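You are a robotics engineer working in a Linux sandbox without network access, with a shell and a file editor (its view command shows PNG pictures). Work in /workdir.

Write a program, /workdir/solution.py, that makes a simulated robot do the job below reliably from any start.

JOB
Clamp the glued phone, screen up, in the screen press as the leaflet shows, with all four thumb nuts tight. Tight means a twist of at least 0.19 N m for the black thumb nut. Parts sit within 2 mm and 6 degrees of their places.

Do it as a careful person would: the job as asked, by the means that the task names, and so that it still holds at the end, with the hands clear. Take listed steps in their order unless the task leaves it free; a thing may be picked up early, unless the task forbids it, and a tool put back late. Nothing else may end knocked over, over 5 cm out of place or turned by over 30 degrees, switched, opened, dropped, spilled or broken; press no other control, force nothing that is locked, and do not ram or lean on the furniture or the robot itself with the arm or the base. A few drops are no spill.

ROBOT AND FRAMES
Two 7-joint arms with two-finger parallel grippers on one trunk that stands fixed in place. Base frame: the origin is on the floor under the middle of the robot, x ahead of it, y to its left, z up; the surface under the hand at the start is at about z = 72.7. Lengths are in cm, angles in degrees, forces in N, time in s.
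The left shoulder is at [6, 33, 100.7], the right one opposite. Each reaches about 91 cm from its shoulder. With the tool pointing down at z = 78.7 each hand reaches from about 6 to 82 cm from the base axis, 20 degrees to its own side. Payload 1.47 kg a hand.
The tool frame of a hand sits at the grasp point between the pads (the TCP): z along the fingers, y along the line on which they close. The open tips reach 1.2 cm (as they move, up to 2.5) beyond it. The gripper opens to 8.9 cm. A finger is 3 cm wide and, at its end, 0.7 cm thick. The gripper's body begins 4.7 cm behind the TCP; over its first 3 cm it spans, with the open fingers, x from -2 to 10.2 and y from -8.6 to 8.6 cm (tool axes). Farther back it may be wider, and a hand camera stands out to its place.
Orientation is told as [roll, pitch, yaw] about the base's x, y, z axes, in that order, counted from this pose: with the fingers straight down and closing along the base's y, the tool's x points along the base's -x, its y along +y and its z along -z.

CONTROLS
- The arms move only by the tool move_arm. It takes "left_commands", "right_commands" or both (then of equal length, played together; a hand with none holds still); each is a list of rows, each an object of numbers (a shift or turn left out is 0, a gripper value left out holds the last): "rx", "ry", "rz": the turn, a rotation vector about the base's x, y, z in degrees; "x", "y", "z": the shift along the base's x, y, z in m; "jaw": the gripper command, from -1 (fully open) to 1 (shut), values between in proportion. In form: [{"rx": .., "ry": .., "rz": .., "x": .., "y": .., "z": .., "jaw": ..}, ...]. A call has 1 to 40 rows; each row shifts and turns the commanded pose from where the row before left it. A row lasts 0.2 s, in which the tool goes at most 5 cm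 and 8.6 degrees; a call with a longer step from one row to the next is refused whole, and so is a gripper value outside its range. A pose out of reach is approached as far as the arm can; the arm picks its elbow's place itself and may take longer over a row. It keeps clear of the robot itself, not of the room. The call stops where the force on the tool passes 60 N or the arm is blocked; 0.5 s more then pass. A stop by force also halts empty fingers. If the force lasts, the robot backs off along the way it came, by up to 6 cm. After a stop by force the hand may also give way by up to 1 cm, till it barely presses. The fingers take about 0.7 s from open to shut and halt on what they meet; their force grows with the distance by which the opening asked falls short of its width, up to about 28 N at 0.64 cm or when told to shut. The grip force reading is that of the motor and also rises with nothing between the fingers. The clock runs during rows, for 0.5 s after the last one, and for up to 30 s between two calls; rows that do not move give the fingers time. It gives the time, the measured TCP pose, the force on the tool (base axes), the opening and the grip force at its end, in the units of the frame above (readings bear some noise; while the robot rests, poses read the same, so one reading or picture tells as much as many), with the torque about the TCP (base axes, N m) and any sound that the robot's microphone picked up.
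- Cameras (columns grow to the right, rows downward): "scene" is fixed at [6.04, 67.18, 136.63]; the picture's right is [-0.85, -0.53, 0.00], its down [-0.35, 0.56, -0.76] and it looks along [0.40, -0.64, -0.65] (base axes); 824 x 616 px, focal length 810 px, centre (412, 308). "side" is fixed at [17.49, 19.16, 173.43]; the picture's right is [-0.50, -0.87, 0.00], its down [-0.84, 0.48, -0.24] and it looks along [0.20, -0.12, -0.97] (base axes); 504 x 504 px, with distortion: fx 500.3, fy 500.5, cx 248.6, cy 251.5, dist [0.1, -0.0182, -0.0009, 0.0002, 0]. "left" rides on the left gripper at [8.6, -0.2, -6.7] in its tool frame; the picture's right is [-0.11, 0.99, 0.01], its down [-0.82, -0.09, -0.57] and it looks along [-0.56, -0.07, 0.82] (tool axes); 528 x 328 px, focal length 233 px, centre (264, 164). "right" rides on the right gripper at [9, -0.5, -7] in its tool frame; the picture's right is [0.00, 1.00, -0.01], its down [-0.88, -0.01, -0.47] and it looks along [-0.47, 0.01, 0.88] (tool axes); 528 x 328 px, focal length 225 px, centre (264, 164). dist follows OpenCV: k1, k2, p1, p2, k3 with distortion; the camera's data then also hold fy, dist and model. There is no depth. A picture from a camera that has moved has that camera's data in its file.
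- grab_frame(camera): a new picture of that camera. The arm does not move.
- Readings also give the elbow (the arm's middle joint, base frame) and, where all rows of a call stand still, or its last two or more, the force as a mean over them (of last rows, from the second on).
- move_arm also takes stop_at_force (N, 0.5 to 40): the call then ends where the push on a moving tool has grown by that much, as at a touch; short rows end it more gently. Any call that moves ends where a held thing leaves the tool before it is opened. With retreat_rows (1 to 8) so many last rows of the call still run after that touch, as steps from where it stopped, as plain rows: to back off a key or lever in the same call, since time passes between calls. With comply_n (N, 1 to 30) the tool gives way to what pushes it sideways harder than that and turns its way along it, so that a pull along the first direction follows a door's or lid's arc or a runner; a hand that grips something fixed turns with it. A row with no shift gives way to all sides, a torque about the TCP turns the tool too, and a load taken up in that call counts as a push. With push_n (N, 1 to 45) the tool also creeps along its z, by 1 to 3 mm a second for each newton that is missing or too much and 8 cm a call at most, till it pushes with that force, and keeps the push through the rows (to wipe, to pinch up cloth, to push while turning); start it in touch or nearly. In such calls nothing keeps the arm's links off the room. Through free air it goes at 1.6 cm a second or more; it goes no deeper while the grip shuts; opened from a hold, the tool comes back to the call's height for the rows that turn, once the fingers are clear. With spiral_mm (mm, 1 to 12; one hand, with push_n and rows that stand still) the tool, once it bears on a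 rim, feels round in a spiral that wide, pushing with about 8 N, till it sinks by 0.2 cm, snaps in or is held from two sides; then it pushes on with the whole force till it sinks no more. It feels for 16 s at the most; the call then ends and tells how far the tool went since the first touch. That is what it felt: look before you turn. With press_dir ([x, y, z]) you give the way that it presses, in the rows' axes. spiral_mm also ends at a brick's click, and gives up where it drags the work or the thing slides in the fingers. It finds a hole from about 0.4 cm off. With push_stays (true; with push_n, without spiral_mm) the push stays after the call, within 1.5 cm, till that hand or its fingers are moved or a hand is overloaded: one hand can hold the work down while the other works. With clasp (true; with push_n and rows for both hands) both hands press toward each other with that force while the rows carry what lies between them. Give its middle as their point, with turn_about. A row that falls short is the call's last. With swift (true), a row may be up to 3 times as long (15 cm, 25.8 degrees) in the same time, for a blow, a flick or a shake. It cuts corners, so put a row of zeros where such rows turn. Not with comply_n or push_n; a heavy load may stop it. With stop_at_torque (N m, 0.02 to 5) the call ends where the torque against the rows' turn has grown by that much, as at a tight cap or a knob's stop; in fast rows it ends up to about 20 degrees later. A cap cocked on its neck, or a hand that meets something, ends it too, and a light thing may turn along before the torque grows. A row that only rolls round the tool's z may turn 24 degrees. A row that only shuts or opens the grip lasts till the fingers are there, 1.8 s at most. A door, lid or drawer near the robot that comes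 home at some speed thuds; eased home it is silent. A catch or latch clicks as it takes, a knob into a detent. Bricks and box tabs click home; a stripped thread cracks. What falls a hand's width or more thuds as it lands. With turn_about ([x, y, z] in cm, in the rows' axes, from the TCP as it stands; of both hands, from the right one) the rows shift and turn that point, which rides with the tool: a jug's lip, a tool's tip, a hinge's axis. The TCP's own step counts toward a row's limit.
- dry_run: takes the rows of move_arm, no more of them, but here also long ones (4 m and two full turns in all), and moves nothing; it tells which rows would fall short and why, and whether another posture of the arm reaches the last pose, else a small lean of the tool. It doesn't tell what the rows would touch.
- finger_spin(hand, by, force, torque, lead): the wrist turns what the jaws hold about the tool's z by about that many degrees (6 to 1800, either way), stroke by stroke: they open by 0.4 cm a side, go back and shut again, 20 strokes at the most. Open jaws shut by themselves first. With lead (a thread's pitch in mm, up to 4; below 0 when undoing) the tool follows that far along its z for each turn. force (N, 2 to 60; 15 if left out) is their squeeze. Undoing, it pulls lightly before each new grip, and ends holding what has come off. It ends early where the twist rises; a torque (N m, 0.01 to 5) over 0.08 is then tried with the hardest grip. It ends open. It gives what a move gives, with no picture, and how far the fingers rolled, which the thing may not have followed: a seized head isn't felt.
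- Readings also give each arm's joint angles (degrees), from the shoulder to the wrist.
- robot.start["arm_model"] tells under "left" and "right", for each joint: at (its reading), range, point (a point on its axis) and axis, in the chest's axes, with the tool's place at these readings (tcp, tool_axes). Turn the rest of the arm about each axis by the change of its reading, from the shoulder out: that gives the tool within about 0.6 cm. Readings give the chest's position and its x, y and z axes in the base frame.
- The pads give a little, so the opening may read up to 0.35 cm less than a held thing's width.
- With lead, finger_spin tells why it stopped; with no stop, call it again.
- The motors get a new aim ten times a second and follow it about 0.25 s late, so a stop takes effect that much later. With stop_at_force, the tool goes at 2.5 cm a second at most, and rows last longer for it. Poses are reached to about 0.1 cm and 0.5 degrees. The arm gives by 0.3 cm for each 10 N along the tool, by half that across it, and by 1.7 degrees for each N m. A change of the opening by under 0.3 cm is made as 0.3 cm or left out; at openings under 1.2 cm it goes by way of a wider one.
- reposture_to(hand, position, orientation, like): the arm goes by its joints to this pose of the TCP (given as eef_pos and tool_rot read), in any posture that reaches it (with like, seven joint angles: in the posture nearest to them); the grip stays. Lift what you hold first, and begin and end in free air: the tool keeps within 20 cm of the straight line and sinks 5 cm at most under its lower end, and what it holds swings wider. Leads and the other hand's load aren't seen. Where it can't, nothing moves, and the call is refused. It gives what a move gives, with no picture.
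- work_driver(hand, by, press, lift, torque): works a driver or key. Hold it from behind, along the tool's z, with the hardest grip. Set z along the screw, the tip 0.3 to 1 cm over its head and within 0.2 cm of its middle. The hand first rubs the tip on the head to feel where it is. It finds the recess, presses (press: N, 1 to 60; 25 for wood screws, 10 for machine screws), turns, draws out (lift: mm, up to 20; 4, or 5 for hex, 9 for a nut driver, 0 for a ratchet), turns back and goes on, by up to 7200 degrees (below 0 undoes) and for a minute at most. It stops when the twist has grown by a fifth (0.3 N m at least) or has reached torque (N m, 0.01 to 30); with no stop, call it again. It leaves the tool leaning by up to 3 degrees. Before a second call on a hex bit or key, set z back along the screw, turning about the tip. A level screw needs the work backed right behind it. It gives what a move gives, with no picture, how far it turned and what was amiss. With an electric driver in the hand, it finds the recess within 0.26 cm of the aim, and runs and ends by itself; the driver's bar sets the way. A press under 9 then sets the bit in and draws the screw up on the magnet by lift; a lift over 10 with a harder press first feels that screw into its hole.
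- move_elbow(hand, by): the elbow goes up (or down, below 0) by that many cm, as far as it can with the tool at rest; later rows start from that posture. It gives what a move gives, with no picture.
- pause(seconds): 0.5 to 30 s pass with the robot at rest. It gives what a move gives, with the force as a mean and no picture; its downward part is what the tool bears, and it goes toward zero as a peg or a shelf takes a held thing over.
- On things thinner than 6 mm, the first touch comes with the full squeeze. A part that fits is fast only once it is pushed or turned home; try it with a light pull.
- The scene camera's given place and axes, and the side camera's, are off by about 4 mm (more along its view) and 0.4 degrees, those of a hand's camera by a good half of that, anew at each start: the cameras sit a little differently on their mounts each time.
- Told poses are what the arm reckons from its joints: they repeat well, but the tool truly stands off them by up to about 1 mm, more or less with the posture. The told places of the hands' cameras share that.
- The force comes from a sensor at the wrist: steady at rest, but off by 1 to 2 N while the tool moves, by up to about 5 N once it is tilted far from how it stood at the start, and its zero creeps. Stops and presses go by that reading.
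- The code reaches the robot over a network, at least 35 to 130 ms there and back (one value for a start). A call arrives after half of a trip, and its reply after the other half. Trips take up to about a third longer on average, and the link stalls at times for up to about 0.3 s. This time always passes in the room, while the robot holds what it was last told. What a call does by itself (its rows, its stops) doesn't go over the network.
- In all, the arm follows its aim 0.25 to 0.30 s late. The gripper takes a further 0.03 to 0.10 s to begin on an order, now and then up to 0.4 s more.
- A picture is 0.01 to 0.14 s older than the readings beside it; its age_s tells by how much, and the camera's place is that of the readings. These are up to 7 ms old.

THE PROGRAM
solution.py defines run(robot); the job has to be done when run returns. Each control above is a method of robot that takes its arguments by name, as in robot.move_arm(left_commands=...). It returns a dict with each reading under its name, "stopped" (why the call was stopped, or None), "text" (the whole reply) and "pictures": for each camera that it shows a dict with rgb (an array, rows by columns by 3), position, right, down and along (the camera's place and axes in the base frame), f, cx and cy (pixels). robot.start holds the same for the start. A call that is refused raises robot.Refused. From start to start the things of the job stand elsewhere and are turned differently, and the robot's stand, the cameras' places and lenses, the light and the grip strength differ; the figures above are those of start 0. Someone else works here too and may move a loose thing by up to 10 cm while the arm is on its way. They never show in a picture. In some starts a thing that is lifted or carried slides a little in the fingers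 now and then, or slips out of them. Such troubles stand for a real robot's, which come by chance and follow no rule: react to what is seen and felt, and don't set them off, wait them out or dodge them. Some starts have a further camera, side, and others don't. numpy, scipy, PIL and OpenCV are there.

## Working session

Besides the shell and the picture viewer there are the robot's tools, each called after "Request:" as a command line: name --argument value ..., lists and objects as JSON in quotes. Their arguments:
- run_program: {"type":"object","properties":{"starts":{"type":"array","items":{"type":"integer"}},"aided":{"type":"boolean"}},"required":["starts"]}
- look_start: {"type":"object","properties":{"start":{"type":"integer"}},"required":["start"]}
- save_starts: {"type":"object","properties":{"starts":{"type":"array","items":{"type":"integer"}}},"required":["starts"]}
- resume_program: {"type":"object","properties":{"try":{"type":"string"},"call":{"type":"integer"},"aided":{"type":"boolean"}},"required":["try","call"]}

Start 0 reads:
t: 0.0
left_eef_pos: [42.72, 36.68, 105.34]
left_tool_rot: [0.0, 0.0, 0.0]
left_force: [0.0, 0.0, 0.0]
left_ft_torque: [0.0, 0.0, 0.0]
left_width: 8.88
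left_grip_force: 0.1
left_joint angles: [-43.3, -25.5, 30.3, 123.6, 12.8, 79.1, 162.1]
left_elbow: [1.6, 25.2, 129.1]
right_eef_pos: [46.24, 2.64, 101.61]
right_tool_rot: [-0.2, -0.1, 0.2]
right_force: [0.0, 0.0, 0.0]
right_ft_torque: [0.0, 0.0, 0.0]
right_width: 8.88
right_grip_force: 0.0
right_joint angles: [34.3, 11.9, 8.2, 94.3, -2.0, 74.0, -137.3]
right_elbow: [14.79, -26.09, 128.28]
chest position: [0.01, -0.0, 100.68]
chest axes: [[1.0, -0.0005, 0.0], [0.0005, 1.0, 0.0], [0.0, 0.0, 1.0]]
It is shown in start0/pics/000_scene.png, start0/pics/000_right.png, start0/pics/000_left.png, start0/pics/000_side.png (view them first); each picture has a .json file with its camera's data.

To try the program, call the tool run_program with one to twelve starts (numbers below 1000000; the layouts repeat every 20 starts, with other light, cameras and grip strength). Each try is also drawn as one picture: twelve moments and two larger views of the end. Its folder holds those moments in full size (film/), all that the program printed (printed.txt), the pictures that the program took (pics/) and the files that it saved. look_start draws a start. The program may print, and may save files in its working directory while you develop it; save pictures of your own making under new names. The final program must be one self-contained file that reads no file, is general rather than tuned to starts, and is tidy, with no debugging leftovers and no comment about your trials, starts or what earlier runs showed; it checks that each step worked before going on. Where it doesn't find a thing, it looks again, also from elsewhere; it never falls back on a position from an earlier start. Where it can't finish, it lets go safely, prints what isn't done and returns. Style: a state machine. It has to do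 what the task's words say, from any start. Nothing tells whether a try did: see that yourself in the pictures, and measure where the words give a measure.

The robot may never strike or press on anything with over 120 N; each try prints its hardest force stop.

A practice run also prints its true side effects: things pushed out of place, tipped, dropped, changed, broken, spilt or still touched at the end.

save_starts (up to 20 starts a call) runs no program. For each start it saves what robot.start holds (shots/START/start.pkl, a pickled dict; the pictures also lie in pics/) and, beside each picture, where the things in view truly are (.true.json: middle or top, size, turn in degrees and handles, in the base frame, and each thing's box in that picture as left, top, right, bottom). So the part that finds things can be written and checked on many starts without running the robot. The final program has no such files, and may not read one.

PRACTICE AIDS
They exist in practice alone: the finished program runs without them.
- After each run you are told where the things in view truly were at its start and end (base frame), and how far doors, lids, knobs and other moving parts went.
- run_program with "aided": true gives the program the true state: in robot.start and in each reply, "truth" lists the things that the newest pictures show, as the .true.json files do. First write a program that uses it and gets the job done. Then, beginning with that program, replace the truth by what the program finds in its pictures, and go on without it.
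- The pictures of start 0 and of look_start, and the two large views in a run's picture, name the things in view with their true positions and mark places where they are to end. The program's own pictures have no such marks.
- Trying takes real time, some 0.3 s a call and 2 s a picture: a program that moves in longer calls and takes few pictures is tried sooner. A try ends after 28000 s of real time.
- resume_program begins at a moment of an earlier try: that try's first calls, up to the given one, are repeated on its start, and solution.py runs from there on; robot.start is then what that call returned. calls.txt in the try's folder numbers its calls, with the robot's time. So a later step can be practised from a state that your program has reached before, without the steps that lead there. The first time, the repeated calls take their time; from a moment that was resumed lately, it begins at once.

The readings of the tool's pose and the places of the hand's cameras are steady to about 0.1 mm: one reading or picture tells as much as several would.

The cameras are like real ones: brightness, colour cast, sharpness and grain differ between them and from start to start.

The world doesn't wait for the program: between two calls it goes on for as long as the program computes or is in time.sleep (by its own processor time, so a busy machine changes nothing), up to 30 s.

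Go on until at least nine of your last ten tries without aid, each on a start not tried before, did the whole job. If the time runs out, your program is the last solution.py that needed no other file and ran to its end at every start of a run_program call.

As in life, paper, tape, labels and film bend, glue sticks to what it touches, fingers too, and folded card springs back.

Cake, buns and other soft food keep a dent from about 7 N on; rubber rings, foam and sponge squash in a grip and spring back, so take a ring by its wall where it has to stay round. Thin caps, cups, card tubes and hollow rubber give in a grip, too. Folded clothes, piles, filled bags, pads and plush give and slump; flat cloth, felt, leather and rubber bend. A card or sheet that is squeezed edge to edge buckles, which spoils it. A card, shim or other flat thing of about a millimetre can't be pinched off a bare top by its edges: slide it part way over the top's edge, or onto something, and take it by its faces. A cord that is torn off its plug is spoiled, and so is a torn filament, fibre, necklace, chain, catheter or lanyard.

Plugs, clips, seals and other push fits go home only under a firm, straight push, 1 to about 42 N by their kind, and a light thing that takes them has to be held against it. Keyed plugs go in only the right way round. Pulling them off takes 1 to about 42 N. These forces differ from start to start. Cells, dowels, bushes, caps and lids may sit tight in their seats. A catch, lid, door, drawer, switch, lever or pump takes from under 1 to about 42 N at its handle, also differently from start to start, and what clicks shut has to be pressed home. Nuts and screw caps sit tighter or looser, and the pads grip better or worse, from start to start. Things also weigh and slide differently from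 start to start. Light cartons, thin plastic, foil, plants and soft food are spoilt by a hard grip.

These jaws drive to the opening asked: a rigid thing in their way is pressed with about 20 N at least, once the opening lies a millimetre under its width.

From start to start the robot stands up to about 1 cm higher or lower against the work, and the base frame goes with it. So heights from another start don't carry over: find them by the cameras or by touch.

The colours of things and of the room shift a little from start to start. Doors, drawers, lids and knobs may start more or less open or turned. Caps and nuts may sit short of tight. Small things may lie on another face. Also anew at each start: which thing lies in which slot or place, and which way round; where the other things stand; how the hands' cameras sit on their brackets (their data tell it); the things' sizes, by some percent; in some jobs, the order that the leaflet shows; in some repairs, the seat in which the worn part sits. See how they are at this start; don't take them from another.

```bash
cd /workdir; ls -laR . | head -50; cat start0/pics/*.json; nproc; free -g; python3 -c "import cv2, scipy, numpy; print(cv2.__version__, scipy.__version__, numpy.__version__)"; pip list 2>/dev/null
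```

```text
.:
total 16
drwxr-xr-x  4 agent agent 4096 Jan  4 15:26 .
drwxr-xr-x 22 root  root  4096 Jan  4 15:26 ..
drwxr-xr-x  2 agent agent 4096 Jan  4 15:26 pics
drwxr-xr-x  3 agent agent 4096 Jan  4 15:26 start0

./pics:
total 8
drwxr-xr-x 2 agent agent 4096 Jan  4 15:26 .
drwxr-xr-x 4 agent agent 4096 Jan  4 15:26 ..

./start0:
total 12
drwxr-xr-x 3 agent agent 4096 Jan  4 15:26 .
drwxr-xr-x 4 agent agent 4096 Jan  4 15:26 ..
drwxr-xr-x 2 agent agent 4096 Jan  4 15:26 pics

./start0/pics:
total 1624
drwxr-xr-x 2 agent agent   4096 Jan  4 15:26 .
drwxr-xr-x 3 agent agent   4096 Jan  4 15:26 ..
-rw-r--r-- 1 agent agent    198 Jan  1  1970 000_left.json
-rw-r--r-- 1 agent agent 267070 Jan  1  1970 000_left.png
-rw-r--r-- 1 agent agent    191 Jan  1  1970 000_right.json
-rw-r--r-- 1 agent agent 290131 Jan  1  1970 000_right.png
-rw-r--r-- 1 agent agent    194 Jan  1  1970 000_scene.json
-rw-r--r-- 1 agent agent 722474 Jan  1  1970 000_scene.png
-rw-r--r-- 1 agent agent    272 Jan  1  1970 000_side.json
-rw-r--r-- 1 agent agent 349305 Jan  1  1970 000_side.png
{"position": [34.07, 36.47, 112.01], "right": [0.1115, 0.9938, -0.0073], "down": [0.8205, -0.0879, 0.5649], "along": [0.5607, -0.0689, -0.8251], "f": 232.6, "cx": 264.0, "cy": 164.0, "age_s": 0.075}{"position": [37.15, 2.18, 108.47], "right": [0.0001, 1.0, 0.0092], "down": [0.8794, -0.0045, 0.4759], "along": [0.4759, 0.008, -0.8794], "f": 224.9, "cx": 264.0, "cy": 164.0, "age_s": 0.075}{"position": [6.04, 67.18, 136.63], "right": [-0.8495, -0.5276, 0.0], "down": [-0.3452, 0.5558, -0.7563], "along": [0.399, -0.6425, -0.6542], "f": 810.4, "cx": 412.0, "cy": 308.0, "age_s": 0.08}{"position": [17.49, 19.16, 173.43], "right": [-0.4989, -0.8667, 0.0], "down": [-0.8423, 0.4849, -0.2354], "along": [0.204, -0.1174, -0.9719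], "f": 500.3, "cx": 248.6, "cy": 251.5, "fy": 500.5, "dist": [0.1, -0.0182, -0.0009, 0.0002, 0], "model": "radial", "age_s": 0.073}2
               total        used        free      shared  buff/cache   available
Mem:               3           0           3           0           0           3
Swap:              0           0           0
4.12.0 1.16.1 2.3.5
```

View /workdir/start0/pics/000_scene.png

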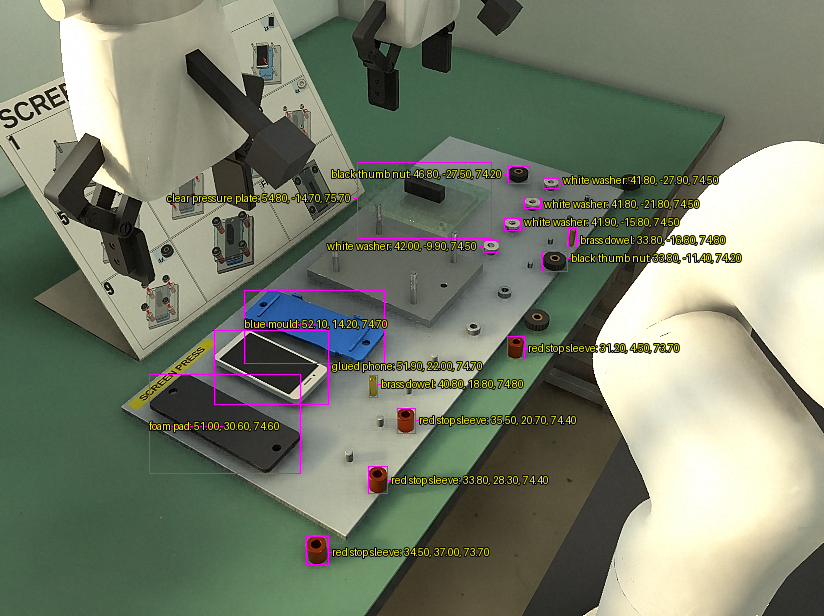

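View /workdir/start0/pics/000_right.png

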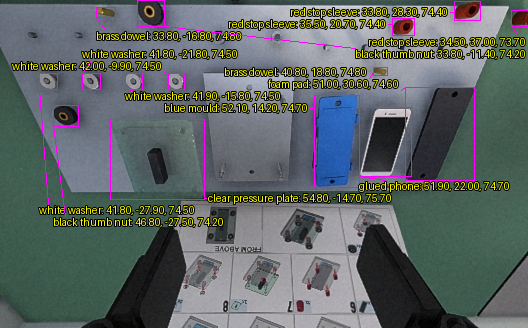

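View /workdir/start0/pics/000_left.png

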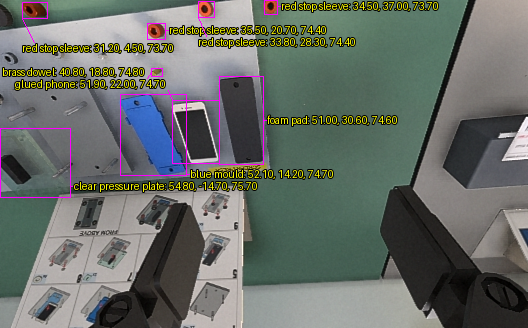

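View /workdir/start0/pics/000_side.png

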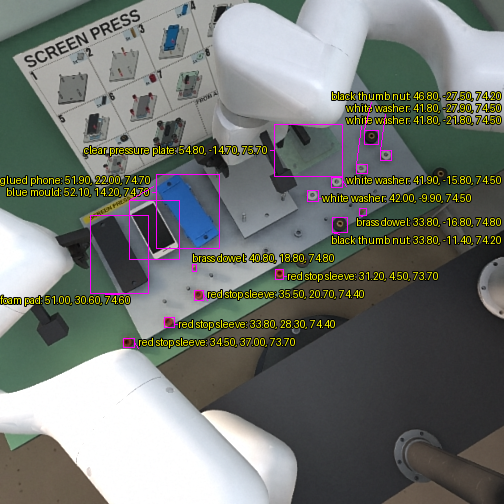

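Request:
save_starts --starts '[0,1,2,3,4,5,6,7,8,9,10,11,12,13,14,15,16,17,18,19]'

```text
shots/0: start.pkl, pics/000_scene.true.json, pics/000_right.true.json, pics/000_left.true.json, pics/000_side.true.json
shots/1: start.pkl, pics/000_scene.true.json, pics/000_right.true.json, pics/000_left.true.json, pics/000_side.true.json
shots/2: start.pkl, pics/000_scene.true.json, pics/000_right.true.json, pics/000_left.true.json, pics/000_side.true.json
shots/3: start.pkl, pics/000_scene.true.json, pics/000_right.true.json, pics/000_left.true.json, pics/000_side.true.json
shots/4: start.pkl, pics/000_scene.true.json, pics/000_right.true.json, pics/000_left.true.json, pics/000_side.true.json
shots/5: start.pkl, pics/000_scene.true.json, pics/000_right.true.json, pics/000_left.true.json, pics/000_side.true.json
shots/6: start.pkl, pics/000_scene.true.json, pics/000_right.true.json, pics/000_left.true.json, pics/000_side.true.json
shots/7: start.pkl, pics/000_scene.true.json, pics/000_right.true.json, pics/000_left.true.json, pics/000_side.true.json
shots/8: start.pkl, pics/000_scene.true.json, pics/000_right.true.json, pics/000_left.true.json, pics/000_side.true.json
shots/9: start.pkl, pics/000_scene.true.json, pics/000_right.true.json, pics/000_left.true.json, pics/000_side.true.json
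shots/10: start.pkl, pics/000_scene.true.json, pics/000_right.true.json, pics/000_left.true.json, pics/000_side.true.json
shots/11: start.pkl, pics/000_scene.true.json, pics/000_right.true.json, pics/000_left.true.json, pics/000_side.true.json
shots/12: start.pkl, pics/000_scene.true.json, pics/000_right.true.json, pics/000_left.true.json, pics/000_side.true.json
shots/13: start.pkl, pics/000_scene.true.json, pics/000_right.true.json, pics/000_left.true.json, pics/000_side.true.json
shots/14: start.pkl, pics/000_scene.true.json, pics/000_right.true.json, pics/000_left.true.json, pics/000_side.true.json
shots/15: start.pkl, pics/000_scene.true.json, pics/000_right.true.json, pics/000_left.true.json, pics/000_side.true.json
shots/16: start.pkl, pics/000_scene.true.json, pics/000_right.true.json, pics/000_left.true.json, pics/000_side.true.json
shots/17: start.pkl, pics/000_scene.true.json, pics/000_right.true.json, pics/000_left.true.json, pics/000_side.true.json
shots/18: start.pkl, pics/000_scene.true.json, pics/000_right.true.json, pics/000_left.true.json, pics/000_side.true.json
shots/19: start.pkl, pics/000_scene.true.json, pics/000_right.true.json, pics/000_left.true.json, pics/000_side.true.json
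```

```bash
cd /workdir; ls shots/0 shots/0/pics; cat shots/0/pics/000_scene.true.json; echo; python3 -c "
import pickle
d=pickle.load(open('shots/0/start.pkl','rb'))
for k,v in d.items():
    if k=='pictures':
        for c,p in v.items(): print(c,{a:(b.shape if hasattr(b,'shape') else b) for a,b in p.items()})
    else: print(k,v)
"
```

```text
shots/0:
pics
start.pkl

shots/0/pics:
000_left.json
000_left.png
000_left.true.json
000_right.json
000_right.png
000_right.true.json
000_scene.json
000_scene.png
000_scene.true.json
000_side.json
000_side.png
000_side.true.json
{"time_s": 0.0, "things": [{"name": "brass dowel", "centre": [40.8, 18.8, 74.8], "size": [0.8, 0.8, 2.6], "yaw": 30.0, "tilt": 0, "foot_top_z": [73.5, 76.1], "box": [369, 375, 377, 397]}, {"name": "brass dowel", "centre": [33.8, -16.8, 74.8], "size": [0.8, 0.8, 2.6], "yaw": -158.0, "tilt": 0, "foot_top_z": [73.5, 76.1], "box": [568, 228, 576, 247]}, {"name": "blue mould", "centre": [52.1, 14.2, 74.7], "size": [6.4, 15.9, 0.8], "yaw": -86.0, "tilt": 0, "foot_top_z": [74.3, 75.0], "box": [244, 290, 384, 363]}, {"name": "glued phone", "centre": [51.9, 22.0, 74.7], "size": [5.6, 11.8, 0.8], "yaw": 90.0, "tilt": 0, "foot_top_z": [74.3, 75.0], "box": [214, 330, 328, 404]}, {"name": "foam pad", "centre": [51.0, 30.6, 74.6], "size": [5.4, 15.9, 0.6], "yaw": -90.0, "tilt": 0, "foot_top_z": [74.3, 74.9], "box": [149, 374, 300, 473]}, {"name": "clear pressure plate", "centre": [54.8, -14.7, 75.7], "size": [12.2, 14.7, 2.9], "yaw": 90.0, "tilt": 0, "foot_top_z": [74.3, 77.2], "box": [357, 162, 491, 238]}, {"name": "red stop sleeve", "centre": [31.2, 4.5, 73.7], "size": [1.7, 1.7, 1.9], "yaw": 5.0, "tilt": 0, "foot_top_z": [72.7, 74.6], "box": [507, 336, 524, 359]}, {"name": "white washer", "centre": [42.0, -9.9, 74.5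], "size": [2.1, 2.1, 0.4], "yaw": 89.0, "tilt": 0, "foot_top_z": [74.3, 74.7], "box": [483, 240, 499, 252]}, {"name": "red stop sleeve", "centre": [35.5, 20.7, 74.4], "size": [1.7, 1.7, 1.9], "yaw": -158.0, "tilt": 0, "foot_top_z": [73.5, 75.4], "box": [397, 408, 415, 433]}, {"name": "white washer", "centre": [41.9, -15.8, 74.5], "size": [2.1, 2.1, 0.4], "yaw": 88.0, "tilt": 0, "foot_top_z": [74.3, 74.7], "box": [504, 218, 520, 230]}, {"name": "red stop sleeve", "centre": [34.5, 37.0, 73.7], "size": [1.7, 1.7, 1.9], "yaw": -9.0, "tilt": 0, "foot_top_z": [72.7, 74.6], "box": [306, 536, 328, 564]}, {"name": "white washer", "centre": [41.8, -21.8, 74.5], "size": [2.1, 2.1, 0.4], "yaw": -89.0, "tilt": 0, "foot_top_z": [74.3, 74.7], "box": [524, 197, 540, 208]}, {"name": "red stop sleeve", "centre": [33.8, 28.3, 74.4], "size": [1.7, 1.7, 1.9], "yaw": -11.0, "tilt": 0, "foot_top_z": [73.5, 75.4], "box": [368, 466, 387, 493]}, {"name": "white washer", "centre": [41.8, -27.9, 74.5], "size": [2.1, 2.1, 0.4], "yaw": -99.0, "tilt": 0, "foot_top_z": [74.3, 74.7], "box": [543, 178, 559, 188]}, {"name": "black thumb nut", "centre": [33.8, -11.4, 74.2], "size": [2.9, 2.9, 1.5], "yaw": -125.0, "tilt": 0, "foot_top_z": [73.5, 74.9], "box": [542, 251, 567, 271]}, {"name": "black thumb nut", "centre": [46.8, -27.5, 74.2], "size": [2.9, 2.9, 1.5], "yaw": 166.0, "tilt": 0, "foot_top_z": [73.5, 74.9], "box": [508, 166, 529, 183]}]}
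stopped None
text t: 0.0
left_eef_pos: [42.72, 36.68, 105.34]
left_tool_rot: [0.0, 0.0, 0.0]
left_force: [0.0, 0.0, 0.0]
left_ft_torque: [0.0, 0.0, 0.0]
left_width: 8.88
left_grip_force: 0.1
left_joint angles: [-43.3, -25.5, 30.3, 123.6, 12.8, 79.1, 162.1]
left_elbow: [1.6, 25.2, 129.1]
right_eef_pos: [46.24, 2.64, 101.61]
right_tool_rot: [-0.2, -0.1, 0.2]
right_force: [0.0, 0.0, 0.0]
right_ft_torque: [0.0, 0.0, 0.0]
right_width: 8.88
right_grip_force: 0.0
right_joint angles: [34.3, 11.9, 8.2, 94.3, -2.0, 74.0, -137.3]
right_elbow: [14.79, -26.09, 128.28]
chest position: [0.01, -0.0, 100.68]
chest axes: [[1.0, -0.0005, 0.0], [0.0005, 1.0, 0.0], [0.0, 0.0, 1.0]]
t 0.0
left_eef_pos [42.72, 36.68, 105.34]
left_tool_rot [0.0, 0.0, 0.0]
left_force [0.0, 0.0, 0.0]
left_ft_torque [0.0, 0.0, 0.0]
left_width 8.88
left_grip_force 0.1
left_joint angles [-43.3, -25.5, 30.3, 123.6, 12.8, 79.1, 162.1]
left_elbow [1.6, 25.2, 129.1]
right_eef_pos [46.24, 2.64, 101.61]
right_tool_rot [-0.2, -0.1, 0.2]
right_force [0.0, 0.0, 0.0]
right_ft_torque [0.0, 0.0, 0.0]
right_width 8.88
right_grip_force 0.0
right_joint angles [34.3, 11.9, 8.2, 94.3, -2.0, 74.0, -137.3]
right_elbow [14.79, -26.09, 128.28]
chest position [0.01, -0.0, 100.68]
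chest axes [[1.0, -0.0005, 0.0], [0.0005, 1.0, 0.0], [0.0, 0.0, 1.0]]
scene {'position': (3,), 'right': (3,), 'down': (3,), 'along': (3,), 'f': 810.4, 'cx': 412.0, 'cy': 308.0, 'age_s': 0.08, 'rgb': (616, 824, 3)}
right {'position': (3,), 'right': (3,), 'down': (3,), 'along': (3,), 'f': 224.9, 'cx': 264.0, 'cy': 164.0, 'age_s': 0.075, 'rgb': (328, 528, 3)}
left {'position': (3,), 'right': (3,), 'down': (3,), 'along': (3,), 'f': 232.6, 'cx': 264.0, 'cy': 164.0, 'age_s': 0.075, 'rgb': (328, 528, 3)}
side {'position': (3,), 'right': (3,), 'down': (3,), 'along': (3,), 'f': 500.3, 'cx': 248.6, 'cy': 251.5, 'fy': 500.5, 'dist': (5,), 'model': 'radial', 'age_s': 0.073, 'rgb': (504, 504, 3)}
arm_model {'left': {'at': [-43.26, -25.54, 30.3, 123.62, 12.81, 79.09, 162.06], 'range': [[-175.0, 175.0], [-116.0, 118.0], [-175.0, 175.0], [-3.0, 181.0], [-175.0, 175.0], [-95.0, 178.0], [-175.0, 175.0]], 'point': [[6.0, 33.0, 0.0], [6.0, 33.0, 0.0], [-3.2, 24.34, 26.44], [1.59, 25.22, 28.39], [35.48, 34.37, 29.32], [35.48, 34.37, 29.32], [42.71, 36.71, 19.62]], 'axis': [[0.0, 0.0, -1.0], [-0.6853, 0.7283, 0.0], [0.314, 0.2955, -0.9023], [-0.2601, 0.9407, 0.2176], [-0.9342, -0.3021, 0.1896], [-0.3077, 0.9515, -0.0001], [0.0003, 0.0002, 1.0]], 'slides': [False, False, False, False, False, False, False], 'tcp': [42.7, 36.71, 4.64], 'tool_axes': [[-1.0, 0.0002, 0.0003], [0.0002, 1.0, -0.0002], [-0.0003, -0.0002, -1.0]]}, 'right': {'at': [34.33, 11.89, 8.19, 94.26, -1.97, 74.05, -137.34], 'range': [[-175.0, 175.0], [-116.0, 118.0], [-175.0, 175.0], [-3.0, 181.0], [-175.0, 175.0], [-95.0, 178.0], [-175.0, 175.0]], 'point': [[6.0, -33.0, 0.0], [6.0, -33.0, 0.0], [10.99, -29.6, 28.67], [14.76, -26.11, 27.6], [40.63, -2.45, 25.59], [40.63, -2.45, 25.59], [46.22, 2.69, 15.88]], 'axis': [[0.0, 0.0,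 1.0], [-0.564, 0.8258, 0.0], [0.1702, 0.1162, 0.9785], [-0.6734, 0.7387, 0.0294], [0.7048, 0.6535, -0.2761], [-0.6806, 0.7326, -0.0036], [0.0015, -0.0035, -1.0]], 'slides': [False, False, False, False, False, False, False], 'tcp': [46.24, 2.64, 0.9], 'tool_axes': [[-1.0, -0.004, -0.0015], [-0.004, 1.0, -0.0035], [0.0015, -0.0035, -1.0]]}}
```

View /workdir/shots/0/pics/000_scene.png

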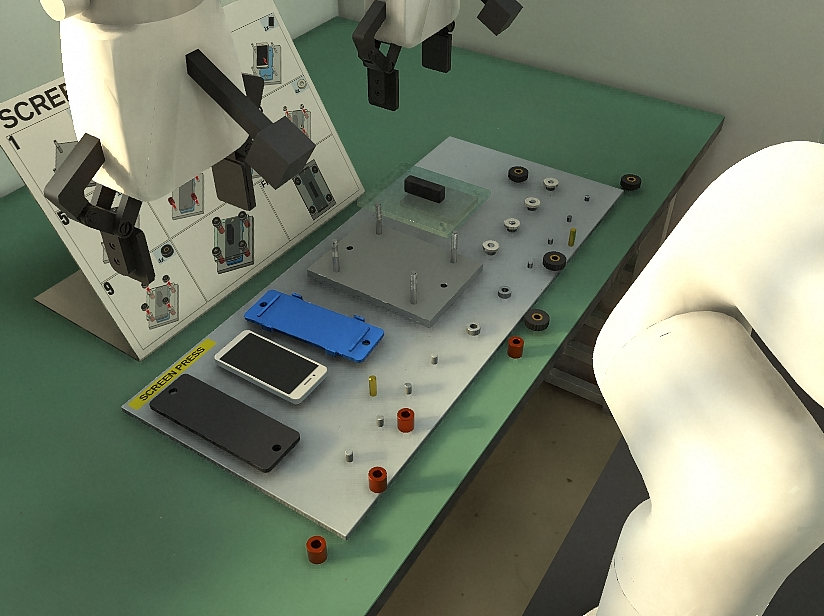

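```bash
cd /workdir; mkdir -p tmp; cat > montage.py <<'E'
import sys,cv2,numpy as np
def montage(files,out,cols,scale=1.0,labels=None):
    ims=[]
    for i,f in enumerate(files):
        im=cv2.imread(f) if isinstance(f,str) else f.copy()
        im=cv2.resize(im,None,fx=scale,fy=scale,interpolation=cv2.INTER_AREA if scale<1 else cv2.INTER_CUBIC)
        lab=labels[i] if labels else (f[-32:] if isinstance(f,str) else str(i))
        cv2.putText(im,lab,(3,12),0,0.45,(0,255,255),1)
        ims.append(im)
    h=max(i.shape[0] for i in ims);w=max(i.shape[1] for i in ims)
    rows=(len(ims)+cols-1)//cols
    M=np.zeros((rows*h,cols*w,3),np.uint8)
    for k,im in enumerate(ims):
        M[k//cols*h:k//cols*h+im.shape[0],k%cols*w:k%cols*w+im.shape[1]]=im
    cv2.imwrite(out,M)
if __name__=='__main__':
    montage(sys.argv[4:],sys.argv[1],int(sys.argv[2]),float(sys.argv[3]))
E
python3 montage.py tmp/m1.png 3 0.75 shots/{1,2,3,4,5,6,7,8,9}/pics/000_scene.png
python3 montage.py tmp/m2.png 3 0.75 shots/{10,11,12,13,14,15,16,17,18}/pics/000_scene.png
python3 - <<'E'
import json,glob,pickle
for s in range(20):
    T={}
    for f in glob.glob(f'/workdir/shots/{s}/pics/*.true.json'):
        for t in json.load(open(f))['things']:
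            T[(t['name'],tuple(t['centre']))]=t
    d=pickle.load(open(f'/workdir/shots/{s}/start.pkl','rb'))
    print('==',s,d['left_eef_pos'],d['left_tool_rot'],d['right_eef_pos'],d['right_tool_rot'],d['chest position'],list(d['pictures']),d['pictures']['scene']['position'])
    if s<4:
      for k in sorted(T): t=T[k];print('  ',t['name'],t['centre'],t['size'],t['yaw'],t['tilt'],t['foot_top_z'])
E
```

```text
== 0 [42.72, 36.68, 105.34] [0.0, 0.0, 0.0] [46.24, 2.64, 101.61] [-0.2, -0.1, 0.2] [0.01, -0.0, 100.68] ['scene', 'right', 'left', 'side'] [  6.04  67.18 136.63]
   black thumb nut [33.8, -11.4, 74.2] [2.9, 2.9, 1.5] -125.0 0 [73.5, 74.9]
   black thumb nut [46.8, -27.5, 74.2] [2.9, 2.9, 1.5] 166.0 0 [73.5, 74.9]
   blue mould [52.1, 14.2, 74.7] [6.4, 15.9, 0.8] -86.0 0 [74.3, 75.0]
   brass dowel [33.8, -16.8, 74.8] [0.8, 0.8, 2.6] -158.0 0 [73.5, 76.1]
   brass dowel [40.8, 18.8, 74.8] [0.8, 0.8, 2.6] 30.0 0 [73.5, 76.1]
   clear pressure plate [54.8, -14.7, 75.7] [12.2, 14.7, 2.9] 90.0 0 [74.3, 77.2]
   foam pad [51.0, 30.6, 74.6] [5.4, 15.9, 0.6] -90.0 0 [74.3, 74.9]
   glued phone [51.9, 22.0, 74.7] [5.6, 11.8, 0.8] 90.0 0 [74.3, 75.0]
   red stop sleeve [31.2, 4.5, 73.7] [1.7, 1.7, 1.9] 5.0 0 [72.7, 74.6]
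   red stop sleeve [33.8, 28.3, 74.4] [1.7, 1.7, 1.9] -11.0 0 [73.5, 75.4]
   red stop sleeve [34.5, 37.0, 73.7] [1.7, 1.7, 1.9] -9.0 0 [72.7, 74.6]
   red stop sleeve [35.5, 20.7, 74.4] [1.7, 1.7, 1.9] -158.0 0 [73.5, 75.4]
   white washer [41.8, -27.9, 74.5] [2.1, 2.1, 0.4] -99.0 0 [74.3, 74.7]
   white washer [41.8, -21.8, 74.5] [2.1, 2.1, 0.4] -89.0 0 [74.3, 74.7]
   white washer [41.9, -15.8, 74.5] [2.1, 2.1, 0.4] 88.0 0 [74.3, 74.7]
   white washer [42.0, -9.9, 74.5] [2.1, 2.1, 0.4] 89.0 0 [74.3, 74.7]
== 1 [36.37, 14.5, 107.96] [0.1, -0.1, -0.2] [43.9, -14.65, 99.48] [0.1, 0.0, -0.1] [-0.01, 0.0, 100.7] ['scene', 'right', 'left', 'side'] [ 30.13  51.94 155.93]
   black thumb nut [52.0, -13.6, 75.3] [3.0, 3.0, 1.5] -36.0 0 [74.6, 76.1]
   black thumb nut [56.3, -41.0, 74.5] [3.0, 3.0, 1.5] 91.0 0 [73.8, 75.3]
   blue mould [71.9, 8.3, 75.8] [6.5, 16.2, 0.8] 93.0 0 [75.4, 76.2]
   brass dowel [52.6, -2.2, 75.9] [0.8, 0.8, 2.7] 177.0 0 [74.6, 77.3]
   brass dowel [81.5, -1.7, 75.9] [0.8, 0.8, 2.7] 37.0 0 [74.6, 77.3]
   clear pressure plate [71.8, -22.7, 76.9] [12.5, 15.0, 3.0] -20.0 0 [75.4, 78.3]
   foam pad [73.0, 25.0, 75.7] [5.5, 16.2, 0.6] -95.0 0 [75.4, 76.0]
   glued phone [71.6, 17.1, 75.8] [5.7, 12.1, 0.8] 82.0 0 [75.4, 76.2]
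   red stop sleeve [52.3, 17.2, 74.7] [1.8, 1.8, 1.9] 146.0 0 [73.8, 75.7]
   red stop sleeve [53.3, 21.1, 74.7] [1.8, 1.8, 1.9] 20.0 0 [73.8, 75.7]
   red stop sleeve [56.5, 29.2, 75.5] [1.8, 1.8, 1.9] 133.0 0 [74.6, 76.5]
   red stop sleeve [62.9, 16.2, 75.5] [1.8, 1.8, 1.9] 178.0 0 [74.6, 76.5]
   white washer [59.2, -34.0, 75.6] [2.2, 2.2, 0.4] 71.0 0 [75.4, 75.8]
   white washer [59.6, -27.8, 75.6] [2.2, 2.2, 0.4] -82.0 0 [75.4, 75.8]
   white washer [60.1, -21.7, 75.6] [2.2, 2.2, 0.4] -103.0 0 [75.4, 75.8]
   white washer [60.6, -15.5, 75.6] [2.2, 2.2, 0.4] 77.0 0 [75.4, 75.8]
== 2 [45.64, 44.94, 100.32] [0.0, -0.1, 0.0] [45.7, 7.51, 100.86] [0.0, -0.1, 0.0] [-0.01, 0.0, 100.71] ['scene', 'right', 'left', 'side'] [ 82.78  28.16 160.36]
   black thumb nut [31.0, -26.2, 74.4] [2.9, 2.9, 1.4] -178.0 0 [73.7, 75.1]
   black thumb nut [37.4, 16.8, 74.4] [2.9, 2.9, 1.4] 61.0 0 [73.7, 75.1]
   blue mould [48.1, 18.9, 74.8] [6.3, 15.7, 0.8] 96.0 0 [74.4, 75.2]
   brass dowel [31.1, 13.6, 75.0] [0.8, 0.8, 2.6] 164.0 0 [73.7, 76.3]
   brass dowel [42.9, 41.3, 74.2] [0.8, 0.8, 2.6] 165.0 0 [72.9, 75.5]
   clear pressure plate [49.4, -11.3, 75.9] [12.1, 14.6, 2.9] -13.0 0 [74.4, 77.3]
   foam pad [48.8, 35.5, 74.7] [5.4, 15.7, 0.6] -91.0 0 [74.4, 75.0]
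   glued phone [48.7, 27.3, 74.8] [5.6, 11.7, 0.8] 94.0 0 [74.4, 75.2]
   red stop sleeve [28.9, 9.5, 73.8] [1.7, 1.7, 1.9] 91.0 0 [72.9, 74.8]
   red stop sleeve [29.8, 26.8, 73.8] [1.7, 1.7, 1.9] -50.0 0 [72.9, 74.8]
   red stop sleeve [36.3, 42.1, 73.8] [1.7, 1.7, 1.9] 4.0 0 [72.9, 74.8]
   red stop sleeve [60.7, 24.5, 73.8] [1.7, 1.7, 1.9] -124.0 0 [72.9, 74.8]
   white washer [39.4, -22.5, 74.6] [2.1, 2.1, 0.4] 98.0 0 [74.4, 74.8]
   white washer [39.5, -16.6, 74.6] [2.1, 2.1, 0.4] -91.0 0 [74.4, 74.8]
   white washer [39.5, -10.6, 74.6] [2.1, 2.1, 0.4] -77.0 0 [74.4, 74.8]
   white washer [39.6, -4.6, 74.6] [2.1, 2.1, 0.4] 90.0 0 [74.4, 74.8]
== 3 [41.72, 20.07, 108.82] [0.0, -0.1, -0.2] [43.91, -14.8, 104.5] [0.0, 0.0, -0.1] [0.01, 0.01, 100.69] ['scene', 'right', 'left', 'side'] [ -9.04  39.17 138.48]
   black thumb nut [44.0, -5.1, 75.3] [3.0, 3.0, 1.5] -93.0 0 [74.6, 76.1]
   black thumb nut [50.4, -16.9, 75.3] [3.0, 3.0, 1.5] 122.0 0 [74.6, 76.1]
   blue mould [57.4, 8.2, 75.8] [6.5, 16.3, 0.8] 96.0 0 [75.4, 76.2]
   brass dowel [41.9, 0.3, 75.9] [0.8, 0.8, 2.7] 132.0 0 [74.6, 77.3]
   brass dowel [42.9, 16.2, 75.9] [0.8, 0.8, 2.7] 28.0 0 [74.6, 77.3]
   clear pressure plate [67.0, -21.0, 76.9] [12.5, 15.1, 3.0] -93.0 0 [75.4, 78.4]
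   foam pad [54.0, 24.4, 75.7] [5.5, 16.3, 0.6] -76.0 0 [75.4, 76.0]
   glued phone [58.0, 16.1, 75.8] [5.7, 12.1, 0.8] 96.0 0 [75.4, 76.2]
   red stop sleeve [38.3, 22.5, 75.6] [1.8, 1.8, 1.9] 99.0 0 [74.6, 76.5]
   red stop sleeve [39.0, 18.1, 75.6] [1.8, 1.8, 1.9] -67.0 0 [74.6, 76.5]
   red stop sleeve [49.9, -29.9, 75.6] [1.8, 1.8, 1.9] -1.0 0 [74.6, 76.5]
   red stop sleeve [66.4, 17.4, 75.6] [1.8, 1.8, 1.9] 158.0 0 [74.6, 76.5]
   white washer [55.4, -18.1, 75.6] [2.2, 2.2, 0.4] -83.0 0 [75.4, 75.8]
   white washer [56.9, -24.0, 75.6] [2.2, 2.2, 0.4] -57.0 0 [75.4, 75.8]
   white washer [58.3, -29.9, 75.6] [2.2, 2.2, 0.4] 110.0 0 [75.4, 75.8]
   white washer [60.0, -35.9, 75.6] [2.2, 2.2, 0.4] -80.0 0 [75.4, 75.8]
== 4 [39.0, 24.89, 106.48] [0.2, -0.1, -0.2] [51.95, -9.22, 97.89] [0.0, 0.0, 0.0] [0.0, 0.0, 100.69] ['scene', 'right', 'left', 'side'] [ 38.    64.32 144.47]
== 5 [40.17, 23.06, 107.2] [-0.1, -0.1, 0.0] [41.56, -20.38, 107.32] [0.0, 0.0, 0.0] [-0.02, -0.01, 100.7] ['scene', 'right', 'left', 'side'] [ 25.93  59.4  133.92]
== 6 [43.58, 15.53, 100.68] [0.0, 0.0, 0.0] [41.12, -21.24, 105.54] [0.0, 0.0, -0.1] [0.0, -0.01, 100.7] ['scene', 'right', 'left', 'side'] [101.66 -29.43 156.28]
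== 7 [42.81, 47.58, 103.53] [-0.1, 0.1, -0.1] [45.92, -5.97, 103.68] [0.0, 0.0, -0.1] [0.0, 0.01, 100.71] ['scene', 'right', 'left', 'side'] [ 73.31  62.69 154.4 ]
== 8 [41.91, 19.56, 103.24] [0.0, 0.1, 0.0] [36.45, -14.25, 107.75] [-0.1, 0.0, 0.1] [-0.01, -0.01, 100.71] ['scene', 'right', 'left', 'side'] [ 86.3   24.81 159.96]
== 9 [43.16, 16.76, 101.89] [-0.1, -0.1, 0.1] [46.24, -23.18, 99.01] [0.0, 0.0, 0.0] [-0.01, 0.0, 100.72] ['scene', 'right', 'left', 'side'] [ 63.94  52.85 146.33]
== 10 [52.97, 16.62, 97.94] [0.1, 0.0, 0.0] [43.61, -15.4, 105.0] [0.0, 0.0, 0.0] [-0.01, 0.01, 100.69] ['scene', 'right', 'left', 'side'] [ 87.95  53.79 137.76]
== 11 [46.6, 26.02, 100.57] [-0.1, -0.1, 0.1] [44.03, -14.26, 106.47] [0.0, 0.0, 0.0] [0.01, -0.0, 100.7] ['scene', 'right', 'left', 'side'] [ 10.44  44.88 158.59]
== 12 [45.89, 19.42, 103.54] [0.0, 0.0, 0.0] [43.75, -15.14, 104.47] [0.0, 0.0, 0.0] [-0.0, 0.01, 100.71] ['scene', 'right', 'left', 'side'] [-17.52  33.68 134.16]
== 13 [41.05, 21.35, 104.41] [0.0, 0.0, 0.0] [44.12, -13.9, 103.11] [0.0, 0.0, 0.0] [-0.01, -0.01, 100.7] ['scene', 'right', 'left', 'side'] [ 99.96  28.64 146.4 ]
== 14 [38.04, 26.38, 106.45] [0.0, 0.0, 0.0] [38.23, -8.55, 106.8] [0.0, 0.0, 0.1] [-0.01, 0.01, 100.71] ['scene', 'right', 'left', 'side'] [ 68.92  66.16 146.34]
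== 15 [43.98, 14.48, 105.31] [0.0, 0.0, 0.0] [43.64, -15.32, 105.63] [0.0, -0.1, 0.1] [-0.01, 0.01, 100.71] ['scene', 'right', 'left', 'side'] [ 58.92  64.67 141.01]
== 16 [42.57, 47.86, 103.52] [-0.1, 0.0, 0.0] [45.93, -5.85, 103.76] [0.0, -0.1, -0.1] [0.0, 0.01, 100.7] ['scene', 'right', 'left', 'side'] [ 91.73  50.55 146.69]
== 17 [46.87, 25.57, 99.74] [0.0, 0.1, 0.0] [47.45, -24.4, 99.63] [0.0, 0.0, 0.2] [-0.0, 0.0, 100.69] ['scene', 'right', 'left', 'side'] [ 92.73 -25.24 156.77]
== 18 [35.93, 15.53, 109.51] [0.1, 0.0, 0.0] [43.21, -16.66, 103.54] [-0.2, -0.1, 0.1] [-0.0, -0.01, 100.7] ['scene', 'right', 'left', 'side'] [ 92.57 -14.26 166.89]
== 19 [48.39, 19.48, 97.25] [0.0, -0.1, 0.0] [42.61, -18.06, 103.47] [0.0, 0.0, -0.1] [0.01, -0.01, 100.7] ['scene', 'right', 'left', 'side'] [ 24.18 -71.46 145.86]
```

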